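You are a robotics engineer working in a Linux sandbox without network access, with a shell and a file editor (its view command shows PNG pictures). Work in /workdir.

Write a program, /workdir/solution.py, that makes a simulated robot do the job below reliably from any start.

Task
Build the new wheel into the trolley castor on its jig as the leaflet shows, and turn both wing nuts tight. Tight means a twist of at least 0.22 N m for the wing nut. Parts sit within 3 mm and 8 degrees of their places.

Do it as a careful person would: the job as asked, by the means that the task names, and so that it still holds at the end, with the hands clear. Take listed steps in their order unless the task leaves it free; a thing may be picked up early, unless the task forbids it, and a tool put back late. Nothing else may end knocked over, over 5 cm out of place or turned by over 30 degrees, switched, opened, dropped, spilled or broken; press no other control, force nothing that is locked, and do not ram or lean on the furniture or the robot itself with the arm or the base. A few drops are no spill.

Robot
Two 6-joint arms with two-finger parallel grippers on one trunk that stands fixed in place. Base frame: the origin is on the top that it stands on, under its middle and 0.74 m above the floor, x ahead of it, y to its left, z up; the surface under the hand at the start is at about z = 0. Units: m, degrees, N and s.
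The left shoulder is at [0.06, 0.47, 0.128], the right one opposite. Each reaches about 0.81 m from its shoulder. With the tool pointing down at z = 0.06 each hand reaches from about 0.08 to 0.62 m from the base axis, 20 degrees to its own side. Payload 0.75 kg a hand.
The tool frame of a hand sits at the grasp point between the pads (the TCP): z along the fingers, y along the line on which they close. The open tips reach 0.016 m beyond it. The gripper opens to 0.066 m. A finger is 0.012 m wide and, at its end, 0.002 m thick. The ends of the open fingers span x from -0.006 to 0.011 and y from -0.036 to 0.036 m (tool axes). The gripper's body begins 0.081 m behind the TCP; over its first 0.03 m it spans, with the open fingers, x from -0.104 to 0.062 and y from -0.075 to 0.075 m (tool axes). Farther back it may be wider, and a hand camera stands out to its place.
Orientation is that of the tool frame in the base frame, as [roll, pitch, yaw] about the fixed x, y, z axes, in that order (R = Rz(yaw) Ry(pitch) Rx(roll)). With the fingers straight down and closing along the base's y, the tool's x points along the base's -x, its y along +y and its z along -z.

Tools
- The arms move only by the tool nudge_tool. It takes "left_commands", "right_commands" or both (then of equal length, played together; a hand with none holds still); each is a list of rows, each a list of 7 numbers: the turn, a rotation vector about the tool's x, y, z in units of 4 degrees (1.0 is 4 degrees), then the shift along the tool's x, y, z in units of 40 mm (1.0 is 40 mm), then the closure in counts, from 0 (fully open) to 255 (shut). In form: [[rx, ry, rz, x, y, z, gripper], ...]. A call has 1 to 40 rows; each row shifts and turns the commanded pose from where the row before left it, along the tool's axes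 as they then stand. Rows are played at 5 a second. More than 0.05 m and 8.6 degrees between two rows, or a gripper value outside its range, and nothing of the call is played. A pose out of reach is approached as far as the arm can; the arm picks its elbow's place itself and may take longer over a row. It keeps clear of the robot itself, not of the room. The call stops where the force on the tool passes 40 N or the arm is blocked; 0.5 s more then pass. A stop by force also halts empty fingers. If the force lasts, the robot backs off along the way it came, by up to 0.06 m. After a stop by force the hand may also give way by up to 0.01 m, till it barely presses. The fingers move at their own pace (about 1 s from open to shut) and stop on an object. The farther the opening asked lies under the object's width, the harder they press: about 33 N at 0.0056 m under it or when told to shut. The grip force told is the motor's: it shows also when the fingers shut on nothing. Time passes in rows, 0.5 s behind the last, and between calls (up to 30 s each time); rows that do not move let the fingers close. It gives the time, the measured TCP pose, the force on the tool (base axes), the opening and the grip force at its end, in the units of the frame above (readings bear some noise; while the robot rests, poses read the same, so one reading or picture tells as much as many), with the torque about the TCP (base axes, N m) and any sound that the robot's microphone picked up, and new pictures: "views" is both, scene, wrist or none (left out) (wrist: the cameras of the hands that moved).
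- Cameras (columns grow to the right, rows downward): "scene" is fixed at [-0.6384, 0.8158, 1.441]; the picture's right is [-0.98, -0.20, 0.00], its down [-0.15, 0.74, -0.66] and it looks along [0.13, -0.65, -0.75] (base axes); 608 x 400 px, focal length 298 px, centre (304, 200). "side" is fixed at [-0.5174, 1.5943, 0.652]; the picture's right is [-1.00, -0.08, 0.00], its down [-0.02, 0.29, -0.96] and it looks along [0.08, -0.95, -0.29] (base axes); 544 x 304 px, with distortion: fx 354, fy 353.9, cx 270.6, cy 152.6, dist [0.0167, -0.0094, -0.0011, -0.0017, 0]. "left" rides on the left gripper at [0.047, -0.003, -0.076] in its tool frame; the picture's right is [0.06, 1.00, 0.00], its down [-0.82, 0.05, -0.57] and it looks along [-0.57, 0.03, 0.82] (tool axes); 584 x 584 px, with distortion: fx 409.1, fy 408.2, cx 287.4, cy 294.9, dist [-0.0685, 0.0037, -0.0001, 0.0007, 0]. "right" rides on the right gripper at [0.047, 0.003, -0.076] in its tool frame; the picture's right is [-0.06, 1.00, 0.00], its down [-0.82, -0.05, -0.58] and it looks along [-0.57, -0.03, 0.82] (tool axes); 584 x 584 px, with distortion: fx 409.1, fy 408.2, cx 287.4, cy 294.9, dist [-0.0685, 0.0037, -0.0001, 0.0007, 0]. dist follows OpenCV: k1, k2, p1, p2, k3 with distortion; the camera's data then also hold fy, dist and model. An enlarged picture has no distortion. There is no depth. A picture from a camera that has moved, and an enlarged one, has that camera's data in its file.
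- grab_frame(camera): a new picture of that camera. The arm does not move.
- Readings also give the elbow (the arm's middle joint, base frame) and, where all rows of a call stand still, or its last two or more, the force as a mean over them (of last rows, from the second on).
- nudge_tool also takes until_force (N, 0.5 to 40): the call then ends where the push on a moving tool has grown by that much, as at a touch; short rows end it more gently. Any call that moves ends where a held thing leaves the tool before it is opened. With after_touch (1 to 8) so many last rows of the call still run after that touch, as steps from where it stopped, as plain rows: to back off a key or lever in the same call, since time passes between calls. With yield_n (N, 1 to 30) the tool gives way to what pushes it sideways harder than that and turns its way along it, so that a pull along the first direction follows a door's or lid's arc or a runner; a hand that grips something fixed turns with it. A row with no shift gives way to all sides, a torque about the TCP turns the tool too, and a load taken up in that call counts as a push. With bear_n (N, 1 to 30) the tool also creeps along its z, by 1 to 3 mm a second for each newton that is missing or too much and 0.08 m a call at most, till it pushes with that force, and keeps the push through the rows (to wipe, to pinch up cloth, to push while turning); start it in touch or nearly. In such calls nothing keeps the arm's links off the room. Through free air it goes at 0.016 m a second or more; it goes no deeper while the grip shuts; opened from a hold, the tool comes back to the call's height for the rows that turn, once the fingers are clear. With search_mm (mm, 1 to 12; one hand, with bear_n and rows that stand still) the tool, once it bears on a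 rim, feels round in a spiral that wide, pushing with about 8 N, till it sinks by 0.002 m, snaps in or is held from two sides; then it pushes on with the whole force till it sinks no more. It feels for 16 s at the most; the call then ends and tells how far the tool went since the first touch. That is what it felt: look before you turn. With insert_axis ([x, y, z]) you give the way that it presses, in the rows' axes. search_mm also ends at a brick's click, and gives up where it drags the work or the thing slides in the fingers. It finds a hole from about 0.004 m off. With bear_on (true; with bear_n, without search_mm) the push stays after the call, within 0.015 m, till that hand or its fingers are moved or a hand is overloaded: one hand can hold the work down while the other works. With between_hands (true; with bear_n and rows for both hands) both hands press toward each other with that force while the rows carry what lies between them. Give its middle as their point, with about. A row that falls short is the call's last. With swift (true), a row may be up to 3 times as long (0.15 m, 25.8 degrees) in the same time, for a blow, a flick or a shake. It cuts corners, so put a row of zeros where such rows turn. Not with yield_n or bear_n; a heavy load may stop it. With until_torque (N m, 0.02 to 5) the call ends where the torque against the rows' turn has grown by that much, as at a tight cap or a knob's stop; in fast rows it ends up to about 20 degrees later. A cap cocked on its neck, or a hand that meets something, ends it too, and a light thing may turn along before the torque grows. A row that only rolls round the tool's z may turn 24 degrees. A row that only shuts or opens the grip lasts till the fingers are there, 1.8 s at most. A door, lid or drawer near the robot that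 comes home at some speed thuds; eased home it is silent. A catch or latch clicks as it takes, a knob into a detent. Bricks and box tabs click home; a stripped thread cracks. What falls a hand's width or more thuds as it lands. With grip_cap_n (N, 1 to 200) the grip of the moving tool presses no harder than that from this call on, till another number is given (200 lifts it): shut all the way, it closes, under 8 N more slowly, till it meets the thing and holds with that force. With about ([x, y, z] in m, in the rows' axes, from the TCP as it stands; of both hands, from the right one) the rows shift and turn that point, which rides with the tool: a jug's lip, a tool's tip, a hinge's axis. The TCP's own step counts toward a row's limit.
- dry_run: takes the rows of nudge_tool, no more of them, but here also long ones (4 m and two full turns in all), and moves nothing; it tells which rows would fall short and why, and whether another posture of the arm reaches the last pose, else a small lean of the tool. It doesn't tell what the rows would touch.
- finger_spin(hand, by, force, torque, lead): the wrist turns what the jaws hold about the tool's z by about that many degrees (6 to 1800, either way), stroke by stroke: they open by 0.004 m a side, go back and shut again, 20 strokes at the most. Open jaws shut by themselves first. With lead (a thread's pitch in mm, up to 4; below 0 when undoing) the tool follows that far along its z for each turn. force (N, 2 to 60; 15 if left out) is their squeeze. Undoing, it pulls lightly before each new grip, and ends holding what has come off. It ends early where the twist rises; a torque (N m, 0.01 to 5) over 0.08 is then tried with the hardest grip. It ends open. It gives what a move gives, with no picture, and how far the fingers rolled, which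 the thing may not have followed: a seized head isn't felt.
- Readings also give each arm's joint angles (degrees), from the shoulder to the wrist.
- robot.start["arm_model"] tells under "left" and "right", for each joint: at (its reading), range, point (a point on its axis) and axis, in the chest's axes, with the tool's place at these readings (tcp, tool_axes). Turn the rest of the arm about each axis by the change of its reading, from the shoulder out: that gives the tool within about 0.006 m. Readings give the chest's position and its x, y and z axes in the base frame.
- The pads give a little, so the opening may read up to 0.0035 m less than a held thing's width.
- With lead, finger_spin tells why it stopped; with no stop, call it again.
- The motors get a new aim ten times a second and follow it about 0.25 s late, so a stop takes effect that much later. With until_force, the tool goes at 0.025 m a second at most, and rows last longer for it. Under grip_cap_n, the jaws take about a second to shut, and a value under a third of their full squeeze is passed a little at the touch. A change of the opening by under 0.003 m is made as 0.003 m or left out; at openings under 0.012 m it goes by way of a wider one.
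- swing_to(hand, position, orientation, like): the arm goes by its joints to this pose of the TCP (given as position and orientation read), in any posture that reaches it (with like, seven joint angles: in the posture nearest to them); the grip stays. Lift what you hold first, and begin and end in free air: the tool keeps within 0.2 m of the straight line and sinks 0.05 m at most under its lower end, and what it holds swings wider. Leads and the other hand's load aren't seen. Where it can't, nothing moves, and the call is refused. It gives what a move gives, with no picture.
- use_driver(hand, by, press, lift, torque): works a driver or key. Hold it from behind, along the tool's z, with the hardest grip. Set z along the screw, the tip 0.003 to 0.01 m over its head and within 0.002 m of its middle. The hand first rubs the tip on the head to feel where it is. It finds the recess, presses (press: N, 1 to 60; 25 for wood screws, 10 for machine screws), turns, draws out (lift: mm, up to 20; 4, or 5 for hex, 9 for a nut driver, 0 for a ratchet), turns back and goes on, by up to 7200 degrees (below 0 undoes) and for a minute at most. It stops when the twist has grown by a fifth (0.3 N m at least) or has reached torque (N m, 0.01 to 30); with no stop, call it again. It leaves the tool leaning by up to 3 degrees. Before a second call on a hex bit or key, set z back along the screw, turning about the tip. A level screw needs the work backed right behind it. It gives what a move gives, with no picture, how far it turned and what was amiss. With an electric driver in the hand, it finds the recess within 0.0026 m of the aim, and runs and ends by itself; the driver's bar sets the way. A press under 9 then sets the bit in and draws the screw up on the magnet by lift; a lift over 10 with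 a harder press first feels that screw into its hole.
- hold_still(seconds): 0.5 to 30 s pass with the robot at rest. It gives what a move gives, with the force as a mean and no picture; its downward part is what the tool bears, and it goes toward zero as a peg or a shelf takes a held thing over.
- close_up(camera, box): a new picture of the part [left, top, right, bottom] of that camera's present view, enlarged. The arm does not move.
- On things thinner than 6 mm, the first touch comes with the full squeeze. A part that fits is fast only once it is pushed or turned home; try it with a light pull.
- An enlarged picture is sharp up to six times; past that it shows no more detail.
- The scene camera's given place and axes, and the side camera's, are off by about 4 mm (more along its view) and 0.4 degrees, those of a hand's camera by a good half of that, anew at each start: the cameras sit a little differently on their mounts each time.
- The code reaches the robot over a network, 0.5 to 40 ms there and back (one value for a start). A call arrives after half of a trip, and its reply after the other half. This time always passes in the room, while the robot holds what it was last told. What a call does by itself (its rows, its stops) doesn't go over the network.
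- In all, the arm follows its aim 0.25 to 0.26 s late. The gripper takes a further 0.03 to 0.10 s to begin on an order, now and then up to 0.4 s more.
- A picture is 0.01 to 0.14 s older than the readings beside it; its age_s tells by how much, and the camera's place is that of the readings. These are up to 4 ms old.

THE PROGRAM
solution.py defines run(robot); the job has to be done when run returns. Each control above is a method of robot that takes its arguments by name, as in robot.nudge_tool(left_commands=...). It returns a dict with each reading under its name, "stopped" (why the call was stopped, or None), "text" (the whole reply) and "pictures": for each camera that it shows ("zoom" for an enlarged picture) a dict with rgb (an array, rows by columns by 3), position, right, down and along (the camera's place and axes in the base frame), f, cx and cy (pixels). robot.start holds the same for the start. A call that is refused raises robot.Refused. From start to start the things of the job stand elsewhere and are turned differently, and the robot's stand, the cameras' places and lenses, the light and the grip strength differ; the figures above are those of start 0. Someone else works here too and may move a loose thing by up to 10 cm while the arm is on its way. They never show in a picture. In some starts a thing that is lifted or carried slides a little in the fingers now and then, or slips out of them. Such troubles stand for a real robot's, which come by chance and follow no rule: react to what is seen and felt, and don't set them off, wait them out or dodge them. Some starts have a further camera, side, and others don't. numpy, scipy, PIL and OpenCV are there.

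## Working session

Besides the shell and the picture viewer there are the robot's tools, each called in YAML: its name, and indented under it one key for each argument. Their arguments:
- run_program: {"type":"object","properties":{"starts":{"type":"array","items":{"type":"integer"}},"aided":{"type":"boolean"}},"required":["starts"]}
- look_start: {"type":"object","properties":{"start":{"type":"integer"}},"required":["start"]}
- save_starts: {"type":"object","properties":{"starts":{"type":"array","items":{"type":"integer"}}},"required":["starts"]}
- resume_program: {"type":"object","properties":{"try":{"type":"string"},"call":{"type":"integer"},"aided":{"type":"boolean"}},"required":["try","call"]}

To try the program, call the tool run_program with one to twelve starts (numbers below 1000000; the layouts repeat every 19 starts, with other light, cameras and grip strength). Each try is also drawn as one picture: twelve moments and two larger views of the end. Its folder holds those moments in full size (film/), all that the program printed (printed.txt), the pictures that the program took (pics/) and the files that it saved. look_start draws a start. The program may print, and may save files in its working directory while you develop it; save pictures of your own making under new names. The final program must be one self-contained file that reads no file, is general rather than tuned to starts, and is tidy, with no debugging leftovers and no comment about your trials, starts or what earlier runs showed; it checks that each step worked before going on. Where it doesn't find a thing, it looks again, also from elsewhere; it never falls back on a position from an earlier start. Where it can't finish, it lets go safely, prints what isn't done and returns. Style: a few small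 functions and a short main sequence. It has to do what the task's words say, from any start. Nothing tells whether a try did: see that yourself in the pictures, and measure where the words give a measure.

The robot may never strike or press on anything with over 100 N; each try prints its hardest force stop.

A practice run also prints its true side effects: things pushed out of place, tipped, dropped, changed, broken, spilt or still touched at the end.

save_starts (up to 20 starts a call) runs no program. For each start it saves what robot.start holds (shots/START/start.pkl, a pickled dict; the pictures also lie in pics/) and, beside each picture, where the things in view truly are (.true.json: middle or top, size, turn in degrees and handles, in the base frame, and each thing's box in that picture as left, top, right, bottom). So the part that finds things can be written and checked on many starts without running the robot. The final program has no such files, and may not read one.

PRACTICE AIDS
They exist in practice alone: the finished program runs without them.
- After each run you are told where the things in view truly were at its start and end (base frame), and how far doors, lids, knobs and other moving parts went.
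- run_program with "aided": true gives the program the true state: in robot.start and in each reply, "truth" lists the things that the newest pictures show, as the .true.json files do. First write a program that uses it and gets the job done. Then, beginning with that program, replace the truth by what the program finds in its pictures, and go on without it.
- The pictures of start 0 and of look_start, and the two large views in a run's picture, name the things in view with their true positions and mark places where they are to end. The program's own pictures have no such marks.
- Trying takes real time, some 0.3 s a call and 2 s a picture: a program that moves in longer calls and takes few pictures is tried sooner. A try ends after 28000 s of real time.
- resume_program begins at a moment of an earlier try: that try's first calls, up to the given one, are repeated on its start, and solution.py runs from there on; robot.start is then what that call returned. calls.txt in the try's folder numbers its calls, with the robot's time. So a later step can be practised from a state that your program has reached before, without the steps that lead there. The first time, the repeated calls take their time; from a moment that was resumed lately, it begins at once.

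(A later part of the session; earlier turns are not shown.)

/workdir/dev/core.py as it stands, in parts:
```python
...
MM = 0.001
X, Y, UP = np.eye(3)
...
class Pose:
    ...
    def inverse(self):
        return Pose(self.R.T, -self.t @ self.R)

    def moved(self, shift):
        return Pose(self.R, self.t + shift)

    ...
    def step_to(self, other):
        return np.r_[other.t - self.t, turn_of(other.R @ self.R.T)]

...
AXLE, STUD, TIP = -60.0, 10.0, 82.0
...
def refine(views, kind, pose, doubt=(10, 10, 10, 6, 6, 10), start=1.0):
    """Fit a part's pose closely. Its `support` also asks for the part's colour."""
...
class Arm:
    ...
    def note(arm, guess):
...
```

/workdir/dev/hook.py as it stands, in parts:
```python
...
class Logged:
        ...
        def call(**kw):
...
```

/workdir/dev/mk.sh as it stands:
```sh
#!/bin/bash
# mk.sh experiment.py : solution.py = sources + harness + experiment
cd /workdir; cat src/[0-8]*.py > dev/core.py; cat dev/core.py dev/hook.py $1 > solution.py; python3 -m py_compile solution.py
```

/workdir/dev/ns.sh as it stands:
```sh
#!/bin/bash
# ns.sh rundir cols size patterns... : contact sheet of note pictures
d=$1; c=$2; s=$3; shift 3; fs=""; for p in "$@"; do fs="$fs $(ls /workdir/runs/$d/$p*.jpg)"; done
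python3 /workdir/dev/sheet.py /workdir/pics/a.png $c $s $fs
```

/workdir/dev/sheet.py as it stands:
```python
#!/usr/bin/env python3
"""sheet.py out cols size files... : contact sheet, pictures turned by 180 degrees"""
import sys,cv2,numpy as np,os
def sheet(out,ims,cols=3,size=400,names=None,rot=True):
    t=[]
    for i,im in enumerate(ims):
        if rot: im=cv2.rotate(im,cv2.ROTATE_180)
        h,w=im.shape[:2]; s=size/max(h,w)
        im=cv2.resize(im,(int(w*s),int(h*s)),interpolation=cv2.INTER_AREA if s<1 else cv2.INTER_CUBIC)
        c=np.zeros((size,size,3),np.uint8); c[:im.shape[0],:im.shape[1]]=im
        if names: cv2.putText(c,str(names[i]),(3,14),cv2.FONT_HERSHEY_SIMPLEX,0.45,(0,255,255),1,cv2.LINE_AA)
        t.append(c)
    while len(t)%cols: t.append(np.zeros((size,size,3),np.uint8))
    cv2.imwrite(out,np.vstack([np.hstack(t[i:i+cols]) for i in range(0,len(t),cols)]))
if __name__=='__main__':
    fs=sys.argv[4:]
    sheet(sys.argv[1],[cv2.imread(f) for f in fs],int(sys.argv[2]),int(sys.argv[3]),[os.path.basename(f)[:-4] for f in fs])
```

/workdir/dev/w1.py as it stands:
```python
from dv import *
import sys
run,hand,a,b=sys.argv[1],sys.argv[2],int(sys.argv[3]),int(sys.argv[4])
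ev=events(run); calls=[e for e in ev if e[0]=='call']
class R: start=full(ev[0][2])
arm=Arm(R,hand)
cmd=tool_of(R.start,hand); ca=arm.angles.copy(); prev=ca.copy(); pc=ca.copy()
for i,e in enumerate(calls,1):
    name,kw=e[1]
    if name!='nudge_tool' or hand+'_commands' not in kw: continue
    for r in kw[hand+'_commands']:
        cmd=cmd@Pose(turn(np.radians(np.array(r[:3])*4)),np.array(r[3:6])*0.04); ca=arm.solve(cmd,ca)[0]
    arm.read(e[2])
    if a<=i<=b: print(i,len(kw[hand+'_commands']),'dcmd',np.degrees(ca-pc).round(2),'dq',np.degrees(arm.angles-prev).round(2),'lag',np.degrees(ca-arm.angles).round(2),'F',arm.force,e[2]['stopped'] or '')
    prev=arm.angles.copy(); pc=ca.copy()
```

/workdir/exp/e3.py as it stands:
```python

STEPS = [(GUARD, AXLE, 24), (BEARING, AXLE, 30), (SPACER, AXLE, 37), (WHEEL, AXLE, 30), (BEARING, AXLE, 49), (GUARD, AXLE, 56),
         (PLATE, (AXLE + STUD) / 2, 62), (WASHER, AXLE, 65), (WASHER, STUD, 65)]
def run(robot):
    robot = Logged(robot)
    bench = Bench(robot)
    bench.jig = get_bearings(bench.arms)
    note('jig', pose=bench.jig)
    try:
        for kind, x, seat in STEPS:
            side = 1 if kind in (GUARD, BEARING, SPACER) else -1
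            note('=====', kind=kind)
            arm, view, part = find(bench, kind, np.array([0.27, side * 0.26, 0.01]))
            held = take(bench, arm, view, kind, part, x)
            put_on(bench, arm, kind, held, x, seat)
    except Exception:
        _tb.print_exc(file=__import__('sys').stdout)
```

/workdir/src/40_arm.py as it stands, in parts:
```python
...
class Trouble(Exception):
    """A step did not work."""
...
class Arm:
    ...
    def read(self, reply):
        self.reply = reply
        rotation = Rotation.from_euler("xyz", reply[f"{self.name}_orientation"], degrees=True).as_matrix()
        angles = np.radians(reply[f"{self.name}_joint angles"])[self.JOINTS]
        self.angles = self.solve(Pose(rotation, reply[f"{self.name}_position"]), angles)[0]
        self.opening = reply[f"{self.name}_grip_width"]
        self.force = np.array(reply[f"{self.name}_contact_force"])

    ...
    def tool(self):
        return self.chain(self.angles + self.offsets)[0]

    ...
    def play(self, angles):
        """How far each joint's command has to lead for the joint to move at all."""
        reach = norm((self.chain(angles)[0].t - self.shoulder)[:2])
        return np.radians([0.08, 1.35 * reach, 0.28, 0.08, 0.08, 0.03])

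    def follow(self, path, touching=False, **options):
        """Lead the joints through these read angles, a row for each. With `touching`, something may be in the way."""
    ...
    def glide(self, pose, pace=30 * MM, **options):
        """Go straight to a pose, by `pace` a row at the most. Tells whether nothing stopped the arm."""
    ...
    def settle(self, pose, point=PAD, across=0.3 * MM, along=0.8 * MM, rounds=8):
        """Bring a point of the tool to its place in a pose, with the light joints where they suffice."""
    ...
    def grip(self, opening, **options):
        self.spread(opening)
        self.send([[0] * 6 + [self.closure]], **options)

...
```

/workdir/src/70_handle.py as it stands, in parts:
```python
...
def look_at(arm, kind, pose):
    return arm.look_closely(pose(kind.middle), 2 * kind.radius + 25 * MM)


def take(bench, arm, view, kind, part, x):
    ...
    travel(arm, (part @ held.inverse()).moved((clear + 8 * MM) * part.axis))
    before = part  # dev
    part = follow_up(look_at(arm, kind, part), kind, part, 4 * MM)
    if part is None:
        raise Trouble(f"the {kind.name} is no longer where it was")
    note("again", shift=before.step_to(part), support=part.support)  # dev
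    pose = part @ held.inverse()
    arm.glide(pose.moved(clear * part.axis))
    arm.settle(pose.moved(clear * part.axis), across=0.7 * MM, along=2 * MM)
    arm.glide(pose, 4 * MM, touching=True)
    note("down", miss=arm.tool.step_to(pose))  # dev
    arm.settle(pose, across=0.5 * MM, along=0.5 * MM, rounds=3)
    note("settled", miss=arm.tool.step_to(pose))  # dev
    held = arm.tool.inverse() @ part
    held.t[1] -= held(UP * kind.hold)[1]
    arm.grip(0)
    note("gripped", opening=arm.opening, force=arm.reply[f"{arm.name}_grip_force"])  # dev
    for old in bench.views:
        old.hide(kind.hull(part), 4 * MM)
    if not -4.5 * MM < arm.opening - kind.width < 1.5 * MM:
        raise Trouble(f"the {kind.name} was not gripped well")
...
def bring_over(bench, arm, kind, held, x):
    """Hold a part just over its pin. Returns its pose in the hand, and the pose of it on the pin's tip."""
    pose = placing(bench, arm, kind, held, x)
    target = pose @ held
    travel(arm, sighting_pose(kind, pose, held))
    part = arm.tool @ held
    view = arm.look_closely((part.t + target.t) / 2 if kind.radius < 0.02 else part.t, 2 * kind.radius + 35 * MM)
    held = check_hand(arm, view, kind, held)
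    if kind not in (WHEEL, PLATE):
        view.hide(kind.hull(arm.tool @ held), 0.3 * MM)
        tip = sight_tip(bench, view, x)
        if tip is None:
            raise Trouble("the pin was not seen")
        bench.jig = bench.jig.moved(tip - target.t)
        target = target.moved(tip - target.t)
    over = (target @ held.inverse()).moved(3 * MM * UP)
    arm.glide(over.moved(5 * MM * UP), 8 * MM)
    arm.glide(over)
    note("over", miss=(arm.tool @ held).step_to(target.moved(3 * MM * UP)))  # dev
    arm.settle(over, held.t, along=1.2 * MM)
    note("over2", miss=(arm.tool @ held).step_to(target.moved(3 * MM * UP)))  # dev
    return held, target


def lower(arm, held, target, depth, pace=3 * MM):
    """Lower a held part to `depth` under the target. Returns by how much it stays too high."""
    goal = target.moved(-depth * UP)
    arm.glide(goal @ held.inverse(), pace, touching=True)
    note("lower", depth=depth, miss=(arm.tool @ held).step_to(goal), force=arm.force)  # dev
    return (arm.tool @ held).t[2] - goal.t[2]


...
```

```bash
cd /workdir
python3 - <<'EOF'
p='/workdir/src/70_handle.py'; s=open(p).read()
s=s.replace('''    arm.glide(pose, 4 * MM, touching=True)
    note("down", miss=arm.tool.step_to(pose))  # dev
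    arm.settle(pose, across=0.5 * MM, along=0.5 * MM, rounds=3)
''','''    arm.glide(pose, 4 * MM)
    note("down", miss=arm.tool.step_to(pose))  # dev
    arm.settle(pose, across=0.8 * MM, along=0.8 * MM, rounds=5)
''')
s=s.replace("across=0.7 * MM, along=2 * MM)","across=1.2 * MM, along=3 * MM)")
s=s.replace('''    over = (target @ held.inverse()).moved(3 * MM * UP)
    arm.glide(over.moved(5 * MM * UP), 8 * MM)
    arm.glide(over)
    note("over", miss=(arm.tool @ held).step_to(target.moved(3 * MM * UP)))  # dev
    arm.settle(over, held.t, along=1.2 * MM)
''','''    over = (target @ held.inverse()).moved(3 * MM * UP)
    arm.glide(over.moved(6 * MM * UP), 8 * MM)
    arm.glide(over)
    note("over", miss=(arm.tool @ held).step_to(target.moved(3 * MM * UP)))  # dev
    arm.settle(over, held.t, across=0.5 * MM, along=2 * MM)
''')
s=s[:s.index('def lower(')]+'''def lower(arm, held, target, depth, pace=3 * MM, touching=False):
    """Lower a held part toward `depth` under the target. Returns the depth that it gets to."""
    goal = target.moved(-depth * UP)
    arm.glide(goal @ held.inverse(), pace, touching=touching)
    note("lower", depth=depth, miss=(arm.tool @ held).step_to(goal), force=arm.force)  # dev
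    return target.t[2] - (arm.tool @ held).t[2]


def let_go(arm, kind, rise):
    arm.follow([arm.angles])
    arm.grip(kind.width + 6 * MM)
    note("opened", force=arm.force, z=arm.tool.t[2])  # dev
    arm.glide(arm.tool.moved(rise * UP), 12 * MM)


def put_on(bench, arm, kind, held, x, seat):
    held, target = bring_over(bench, arm, kind, held, x)
    if max(lower(arm, held, target, depth * MM, 2 * MM, depth > 5) for depth in (4, 9)) < 3 * MM:
        raise Trouble(f"the {kind.name} did not go onto the pin")
    depth = (TIP - seat) * MM - max(-kind.hold, 0)
    for stage in np.linspace(9 * MM, depth, int(np.ceil((depth - 9 * MM) / (15 * MM))) + 1)[1:-1]:
        lower(arm, held, target, stage)
    lower(arm, held, target, depth, touching=True)
    lower(arm, held, target, depth + 4 * MM, touching=True)
    lower(arm, held, target, depth + 8 * MM, touching=True)
    let_go(arm, kind, 25 * MM)
    expected = target.moved((seat - TIP) * MM * UP)
    view = look_at(arm, kind, expected)
    part = refine([view], kind, expected, (0.3, 0.3, 5, 3, 3, 3))
    note("placed", view=view, kind=kind, pose=part, shift=expected.step_to(part))  # dev
    bench.built.append((kind, bench.jig.inverse() @ expected))


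'''
open(p,'w').write(s)
p='/workdir/src/40_arm.py'; s=open(p).read()
s=s.replace("np.radians([0.08, 1.35 * reach, 0.28, 0.08, 0.08, 0.03])","np.radians([0.15, 1.5 * reach, 0.28, 0.1, 0.08, 0.03])")
open(p,'w').write(s)
EOF
dev/mk.sh exp/e3.py
```

```text
(no output)
```

run_program:
  starts: [7]
  aided: true

```text
start 7: the program ran to its end; ended at 429 s after 266 calls; force stops 0; side effects: fork cheek is still touched; picture: runs/014_start7/film.png
truly, at the start (base frame, m): castor fork middle [0.283, -0.022, 0.041], turned -5.0 degrees; thread guard middle [0.255, 0.337, 0.019], turned 87.0 degrees; thread guard middle [0.251, 0.247, 0.019], turned 87.0 degrees; ball bearing middle [0.346, 0.352, 0.02], turned 87.0 degrees; ball bearing middle [0.34, 0.222, 0.02], turned 87.0 degrees; brass spacer middle [0.378, 0.333, 0.014], turned -27.0 degrees; new trolley wheel middle [0.311, -0.177, 0.027], turned 87.0 degrees; fork side plate middle [0.3, -0.296, 0.026], turned -3.0 degrees; flat washer middle [0.223, -0.132, 0.017], turned 87.0 degrees; flat washer middle [0.22, -0.187, 0.017], turned 87.0 degrees; wing nut middle [0.163, -0.215, 0.01], turned -170.0 degrees; wing nut middle [0.138, -0.335, 0.01], turned -93.0 degrees; wheel board middle [0.278, -0.23, 0.01], turned -93.0 degrees; castor leaflet middle [0.519, 0.055, 0.133], turned -92.0 degrees; hub parts board middle [0.298, 0.289, 0.01], turned -93.0 degrees; shelf divider middle [0.272, 0.182, -0.214], turned -93.0 degrees
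truly, at the end (base frame, m): castor fork middle [0.283, -0.022, 0.041], turned -5.0 degrees; thread guard middle [0.223, -0.017, 0.027], turned 63.0 degrees; thread guard middle [0.223, -0.017, 0.059], turned 68.0 degrees; ball bearing middle [0.223, -0.017, 0.053], turned -127.0 degrees; brass spacer middle [0.223, -0.017, 0.043], turned 52.0 degrees; new trolley wheel middle [0.223, -0.017, 0.043], turned -90.0 degrees; fork side plate middle [0.258, -0.017, 0.088], turned -5.0 degrees; flat washer middle [0.223, -0.132, 0.017], turned 87.0 degrees; wing nut middle [0.138, -0.335, 0.01], turned -93.0 degrees; hub parts board middle [0.298, 0.29, 0.01], turned -93.0 degrees; wheel board middle [0.278, -0.23, 0.01], turned -93.0 degrees; castor leaflet middle [0.519, 0.055, 0.133], turned -92.0 degrees; shelf divider middle [0.272, 0.182, -0.214], turned -93.0 degrees; fittings rack middle [0.306, 0.144, -0.234], turned -93.0 degrees; shelf divider middle [0.277, 0.283, -0.214], turned -93.0 degrees; bottle tray middle [0.389, -0.221, -0.236], turned -93.0 degrees
Traceback (most recent call last):
  File "solution.py", line 1209, in run
    put_on(bench, arm, kind, held, x, seat)
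    ~~~~~~^^^^^^^^^^^^^^^^^^^^^^^^^^^^^^^^^
  File "solution.py", line 1119, in put_on
    raise Trouble(f"the {kind.name} did not go onto the pin")
<run_path>.Trouble: the side plate did not go onto the pin
```

```bash
cd /workdir; cat runs/014_start7/notes.txt | sed 's/, / /g' | grep -v free
```

```text
[36 84s] jig   at=[283.6 -20.1 0.0] tilt=0.0 sup=0.00/0
[36 84s] ===== thread guard 
[41 90s] inspect thread guard n001 at=[255.6 339.6 14.5] tilt=0.7 sup=0.84/117
[45 96s] again   shift=[0.1 -0.52 -0.06 0.0 -0.0 0.01] support=0.86
[47 98s] down   miss=[0.4 -1.11 0.83 -0.08 -0.05 -0.11]
[50 100s] settled   miss=[0.27 0.33 0.46 -0.21 -0.45 0.27]
[51 102s] gripped   opening=56.9 force=33.0
[56 111s] held   shift=[0.47 -0.01 -0.68 -0.0 -0.01 0.17] support=0.79
[56 111s] tip  n004 shift=[0.28 0.4 0.0] at=[224.2 -14.4 82.0] tilt=0.0 sup=0.68/25
[58 114s] over   miss=[1.07 -0.28 0.17 -0.01 -0.17 0.14]
[60 115s] over2   miss=[-0.09 -0.12 0.64 0.12 0.11 -0.14]
[61 117s] lower   depth=4.0 miss=[-0.15 1.15 -3.45 0.48 0.18 -0.1] force=[0.3 -0.6 3.4]
[62 119s] lower   depth=9.0 miss=[-0.29 0.47 0.28 0.31 -0.21 0.16] force=[0.8 -1.5 3.2]
[63 121s] lower   depth=21.25 miss=[0.36 -0.19 0.46 0.09 -0.02 0.18] force=[0.9 -1.4 2.7]
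[64 123s] lower   depth=33.5 miss=[0.61 -0.09 1.88 -0.17 -0.16 0.29] force=[0.7 -1.5 2.1]
[65 125s] lower   depth=45.75 miss=[0.32 -0.08 2.68 -0.2 -0.05 0.0] force=[0.4 -2.5 1.4]
[66 126s] lower   depth=58.0 miss=[0.83 -0.07 -0.7 0.08 0.04 -0.11] force=[0.4 -2.3 6.4]
[67 127s] lower   depth=62.0 miss=[0.63 0.37 -4.59 0.21 0.1 -0.1] force=[0.2 0.7 14.7]
[68 128s] lower   depth=66.0 miss=[0.45 0.76 -8.48 0.56 0.17 -0.09] force=[-0.5 1.0 16.4]
[70 130s] opened   force=[0.4 -1.8 2.0] z=36.4
[72 131s] placed thread guard n005 shift=[-0.28 -0.45 0.73 -0.18 -0.94 -0.0] at=[223.9 -14.9 24.7] tilt=1.0 sup=0.74/104
[72 131s] ===== bearing 
[76 142s] inspect bearing n006 at=[345.9 354.2 13.6] tilt=0.3 sup=1.00/80
[78 144s] again   shift=[-0.12 -0.33 0.39 0.0 0.0 0.0] support=1.0
[80 146s] down   miss=[0.07 0.3 0.61 0.07 -0.3 -0.07]
[80 146s] settled   miss=[0.07 0.3 0.61 0.07 -0.3 -0.07]
[81 147s] gripped   opening=20.2 force=33.1
[86 159s] held   shift=[-0.61 0.03 -0.69 0.0 0.0 -0.02] support=1.0
[86 159s] tip  n009 shift=[-0.3 -0.1 -0.0] at=[223.9 -14.5 82.0] tilt=0.0 sup=1.00/37
[88 161s] over   miss=[0.65 -0.71 1.95 -0.3 -0.19 0.03]
[91 163s] over2   miss=[0.1 -0.27 -1.13 0.44 0.05 -0.06]
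[92 165s] lower   depth=4.0 miss=[-0.52 -0.32 -4.27 0.3 0.22 -0.12] force=[0.7 -0.1 2.2]
[93 167s] lower   depth=9.0 miss=[-0.25 -0.17 -5.46 0.35 0.08 0.01] force=[-1.1 5.1 6.8]
[94 170s] lower   depth=23.33 miss=[-0.55 0.82 -16.8 1.13 0.4 0.19] force=[-0.9 6.2 20.6]
[95 173s] lower   depth=37.67 miss=[-1.85 1.93 0.82 0.64 0.14 -0.08] force=[0.8 1.8 19.5]
[96 175s] lower   depth=52.0 miss=[-1.84 1.59 0.71 0.04 0.15 -0.48] force=[2.8 -2.9 15.4]
[97 176s] lower   depth=56.0 miss=[-1.92 1.65 -3.28 0.27 0.17 -0.57] force=[5.1 -7.6 14.5]
[98 177s] lower   depth=60.0 miss=[-1.81 1.74 -7.27 0.62 0.24 -0.55] force=[1.5 0.0 29.5]
[100 179s] opened   force=[1.4 -5.4 16.3] z=45.7
[102 180s] placed bearing n010 shift=[-0.1 0.02 0.01 -0.38 -3.95 0.0] at=[223.8 -14.5 30.0] tilt=4.0 sup=0.00/23
[102 180s] ===== brass spacer 
[110 194s] inspect brass spacer n011 at=[377.7 335.0 5.4] tilt=1.0 sup=0.95/74
[112 196s] again   shift=[0.04 -0.53 0.63 0.01 -0.0 0.0] support=0.92
[114 199s] down   miss=[0.68 -0.94 0.73 -0.13 0.06 -0.12]
[118 202s] settled   miss=[-0.12 0.56 0.06 -0.04 0.06 0.18]
[119 202s] gripped   opening=12.2 force=33.1
[124 214s] held   shift=[0.05 -0.02 -0.32 -0.0 0.01 -0.08] support=0.87
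[124 214s] tip  n014 shift=[-0.07 -0.23 -0.0] at=[223.8 -14.8 82.0] tilt=0.0 sup=0.92/34
[126 216s] over   miss=[0.31 0.59 -0.75 -0.06 0.05 -0.14]
[127 217s] over2   miss=[-0.28 -0.23 0.15 -0.06 0.05 -0.12]
[128 219s] lower   depth=4.0 miss=[0.03 -0.7 -0.33 0.08 -0.13 0.04] force=[2.4 -4.2 2.7]
[129 220s] lower   depth=9.0 miss=[0.27 -0.6 0.26 0.22 -0.08 0.0] force=[0.6 -1.8 3.4]
[130 222s] lower   depth=21.0 miss=[-0.13 -0.38 -7.64 0.73 0.13 0.17] force=[0.4 2.6 11.3]
[131 224s] lower   depth=33.0 miss=[-0.53 0.54 -8.27 0.78 0.2 0.27] force=[0.3 2.5 19.9]
[132 227s] lower   depth=45.0 miss=[-0.28 0.35 -0.13 -0.28 -0.13 -0.21] force=[-0.7 1.6 19.7]
[133 228s] lower   depth=49.0 miss=[-0.3 0.23 -4.13 0.25 0.09 -0.28] force=[1.4 -3.6 16.6]
[134 229s] lower   depth=53.0 miss=[-0.48 0.52 -4.35 0.29 0.17 -0.24] force=[-0.5 3.6 23.3]
[136 231s] opened   force=[0.8 -1.7 19.6] z=52.28
[138 232s] placed brass spacer n015 shift=[0.19 0.07 0.75 -0.42 0.72 0.0] at=[224.0 -14.7 37.7] tilt=0.8 sup=0.00/59
[138 232s] ===== wheel 
[145 245s] inspect wheel n016 at=[311.0 -174.6 13.9] tilt=0.3 sup=0.98/275
[149 252s] again   shift=[-0.55 -0.65 -0.24 -0.0 -0.01 -0.0] support=0.95
[151 255s] down   miss=[-0.06 1.3 1.16 0.0 0.05 -0.5]
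[154 257s] settled   miss=[-0.01 -0.32 -0.63 0.31 -0.16 -0.01]
[155 258s] gripped   opening=31.3 force=33.2
[161 273s] held   shift=[0.11 -0.04 -0.32 -0.01 0.01 -0.2] support=0.83
[163 274s] over   miss=[0.83 -0.27 -0.66 0.06 0.18 -0.07]
[164 275s] over2   miss=[-0.16 -0.16 1.11 0.09 -0.01 -0.07]
[165 276s] lower   depth=4.0 miss=[-0.34 -0.9 0.21 -0.12 0.05 -0.03] force=[0.7 0.7 2.3]
[166 277s] lower   depth=9.0 miss=[0.09 0.21 1.42 0.1 -0.01 0.3] force=[0.0 -0.1 1.1]
[167 279s] lower   depth=23.33 miss=[-0.18 0.09 -0.01 0.11 0.01 0.36] force=[0.4 1.9 0.6]
[168 281s] lower   depth=37.67 miss=[0.81 -0.02 1.21 0.29 -0.44 0.02] force=[0.7 0.6 1.7]
[169 283s] lower   depth=52.0 miss=[-0.36 0.56 0.13 0.24 -0.12 -0.21] force=[0.2 0.2 9.7]
[170 284s] lower   depth=56.0 miss=[-0.47 0.63 -3.86 0.01 0.04 -0.2] force=[-0.4 -0.7 15.0]
[171 285s] lower   depth=60.0 miss=[-0.47 0.53 -7.86 0.0 0.04 -0.3] force=[-1.0 -5.6 17.8]
[173 287s] opened   force=[-1.1 -1.7 1.0] z=62.48
[175 288s] placed wheel n019 shift=[0.41 -0.12 -0.22 0.21 0.15 -0.03] at=[224.2 -14.9 29.8] tilt=0.3 sup=0.83/202
[175 288s] ===== bearing 
[180 301s] inspect bearing n020 at=[339.6 224.2 14.3] tilt=0.2 sup=1.00/80
[184 308s] again   shift=[-0.66 0.48 -0.18 0.0 0.0 0.0] support=1.0
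[186 310s] down   miss=[-0.84 0.1 -0.68 -0.14 0.1 -0.11]
[191 314s] settled   miss=[-0.77 0.16 0.24 -0.45 -0.29 -0.23]
[192 315s] gripped   opening=20.9 force=33.2
[198 330s] held   shift=[0.79 0.04 -0.19 -0.0 -0.0 -0.01] support=1.0
[198 330s] tip  n023 shift=[0.17 -0.01 -0.0] at=[224.0 -14.8 82.0] tilt=0.0 sup=0.92/34
[200 332s] over   miss=[0.41 -0.42 -0.11 -0.14 0.05 -0.0]
[200 332s] over2   miss=[0.41 -0.42 -0.11 -0.14 0.05 -0.0]
[201 333s] lower   depth=4.0 miss=[-0.07 -0.23 -2.47 0.09 -0.16 0.14] force=[0.0 -1.9 5.1]
[202 335s] lower   depth=9.0 miss=[-0.37 0.67 -5.17 0.84 0.08 0.1] force=[1.7 -2.2 13.5]
[203 338s] lower   depth=21.0 miss=[-0.73 0.84 -11.98 1.23 0.24 0.08] force=[-1.1 6.1 16.4]
[204 341s] lower   depth=33.0 miss=[-1.6 1.38 -5.26 0.79 0.4 0.03] force=[-0.4 5.4 20.1]
[205 342s] lower   depth=37.0 miss=[-1.71 1.42 -9.17 0.92 0.45 0.04] force=[-1.1 5.0 28.3]
[206 344s] lower   depth=41.0 miss=[-1.72 1.5 -13.07 1.18 0.56 0.06] force=[-3.3 11.5 26.2]
[208 346s] opened   force=[-1.4 5.2 17.2] z=70.72
[210 347s] placed bearing n024 shift=[0.01 -0.09 1.08 0.96 1.93 0.0] at=[224.0 -14.9 50.1] tilt=2.2 sup=0.29/23
[210 347s] ===== thread guard 
[214 353s] inspect thread guard n025 at=[251.1 249.3 14.7] tilt=0.5 sup=0.77/108
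[218 357s] again   shift=[0.33 -0.16 -0.01 0.0 -0.01 -0.0] support=0.87
[220 359s] down   miss=[0.07 0.46 0.15 -0.09 -0.12 -0.03]
[220 359s] settled   miss=[0.07 0.46 0.15 -0.09 -0.12 -0.03]
[221 361s] gripped   opening=56.9 force=33.0
[226 369s] held   shift=[0.51 -0.01 -1.21 -0.0 -0.01 -0.07] support=0.76
[226 369s] tip  n028 shift=[0.02 -0.07 0.0] at=[224.0 -14.9 82.0] tilt=0.0 sup=0.70/26
[228 372s] over   miss=[-0.18 -1.97 2.66 -0.43 -0.15 0.14]
[234 376s] over2   miss=[0.22 0.24 0.29 0.28 0.01 0.14]
[235 378s] lower   depth=4.0 miss=[0.74 -0.31 -2.93 0.2 0.04 -0.02] force=[-0.6 1.8 2.8]
[236 380s] lower   depth=9.0 miss=[0.22 -0.56 0.06 -0.06 -0.08 0.04] force=[1.1 -3.0 3.3]
[237 381s] lower   depth=17.5 miss=[0.45 -0.66 -4.95 0.07 -0.03 -0.02] force=[2.2 -4.6 13.1]
[238 383s] lower   depth=26.0 miss=[0.59 0.23 -8.45 0.6 0.18 0.05] force=[-1.3 2.7 18.3]
[239 385s] lower   depth=30.0 miss=[0.39 0.65 -9.87 0.76 0.32 0.29] force=[-1.2 3.1 23.5]
[240 387s] lower   depth=34.0 miss=[0.39 0.63 -8.16 0.95 0.24 0.24] force=[-1.0 2.2 17.2]
[242 389s] opened   force=[1.2 -1.9 8.3] z=67.82
[244 390s] placed thread guard n029 shift=[-0.02 -0.12 0.57 -0.33 -0.77 0.0] at=[224.0 -15.0 56.6] tilt=0.8 sup=0.79/110
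[244 390s] ===== side plate 
[249 401s] inspect side plate n030 at=[303.6 -294.8 20.0] tilt=0.1 sup=1.00/133
[253 412s] again   shift=[-1.6 0.16 -0.33 0.0 -0.01 -0.04] support=0.91
[255 415s] down   miss=[-0.52 -0.09 -0.29 -0.06 -0.23 0.01]
[255 415s] settled   miss=[-0.52 -0.09 -0.29 -0.06 -0.23 0.01]
[256 416s] gripped   opening=15.1 force=32.9
[261 423s] held   shift=[-0.11 -0.11 2.86 0.0 -0.0 0.14] support=0.94
[263 425s] over   miss=[0.03 0.74 1.02 0.2 -0.32 0.26]
[264 426s] over2   miss=[0.39 0.13 1.02 0.2 -0.22 -0.04]
[265 427s] lower   depth=4.0 miss=[-0.34 -1.39 -3.4 -0.58 0.24 -0.31] force=[0.9 2.8 11.3]
[266 429s] lower   depth=9.0 miss=[-0.8 -2.2 -8.11 -0.87 0.36 -0.21] force=[0.3 0.0 15.5]
```

```bash
cd /workdir; ls runs/014_start7/*.jpg | tail -5; dev/ns.sh 014_start7 4 480 n005 n009 n010 n014 n015 n018 n019 n024 n029 n030 n031 n032
```

```text
runs/014_start7/n028_tip.jpg
runs/014_start7/n029_placed.jpg
runs/014_start7/n030_inspect.jpg
runs/014_start7/n031_free.jpg
runs/014_start7/n032_free.jpg
```

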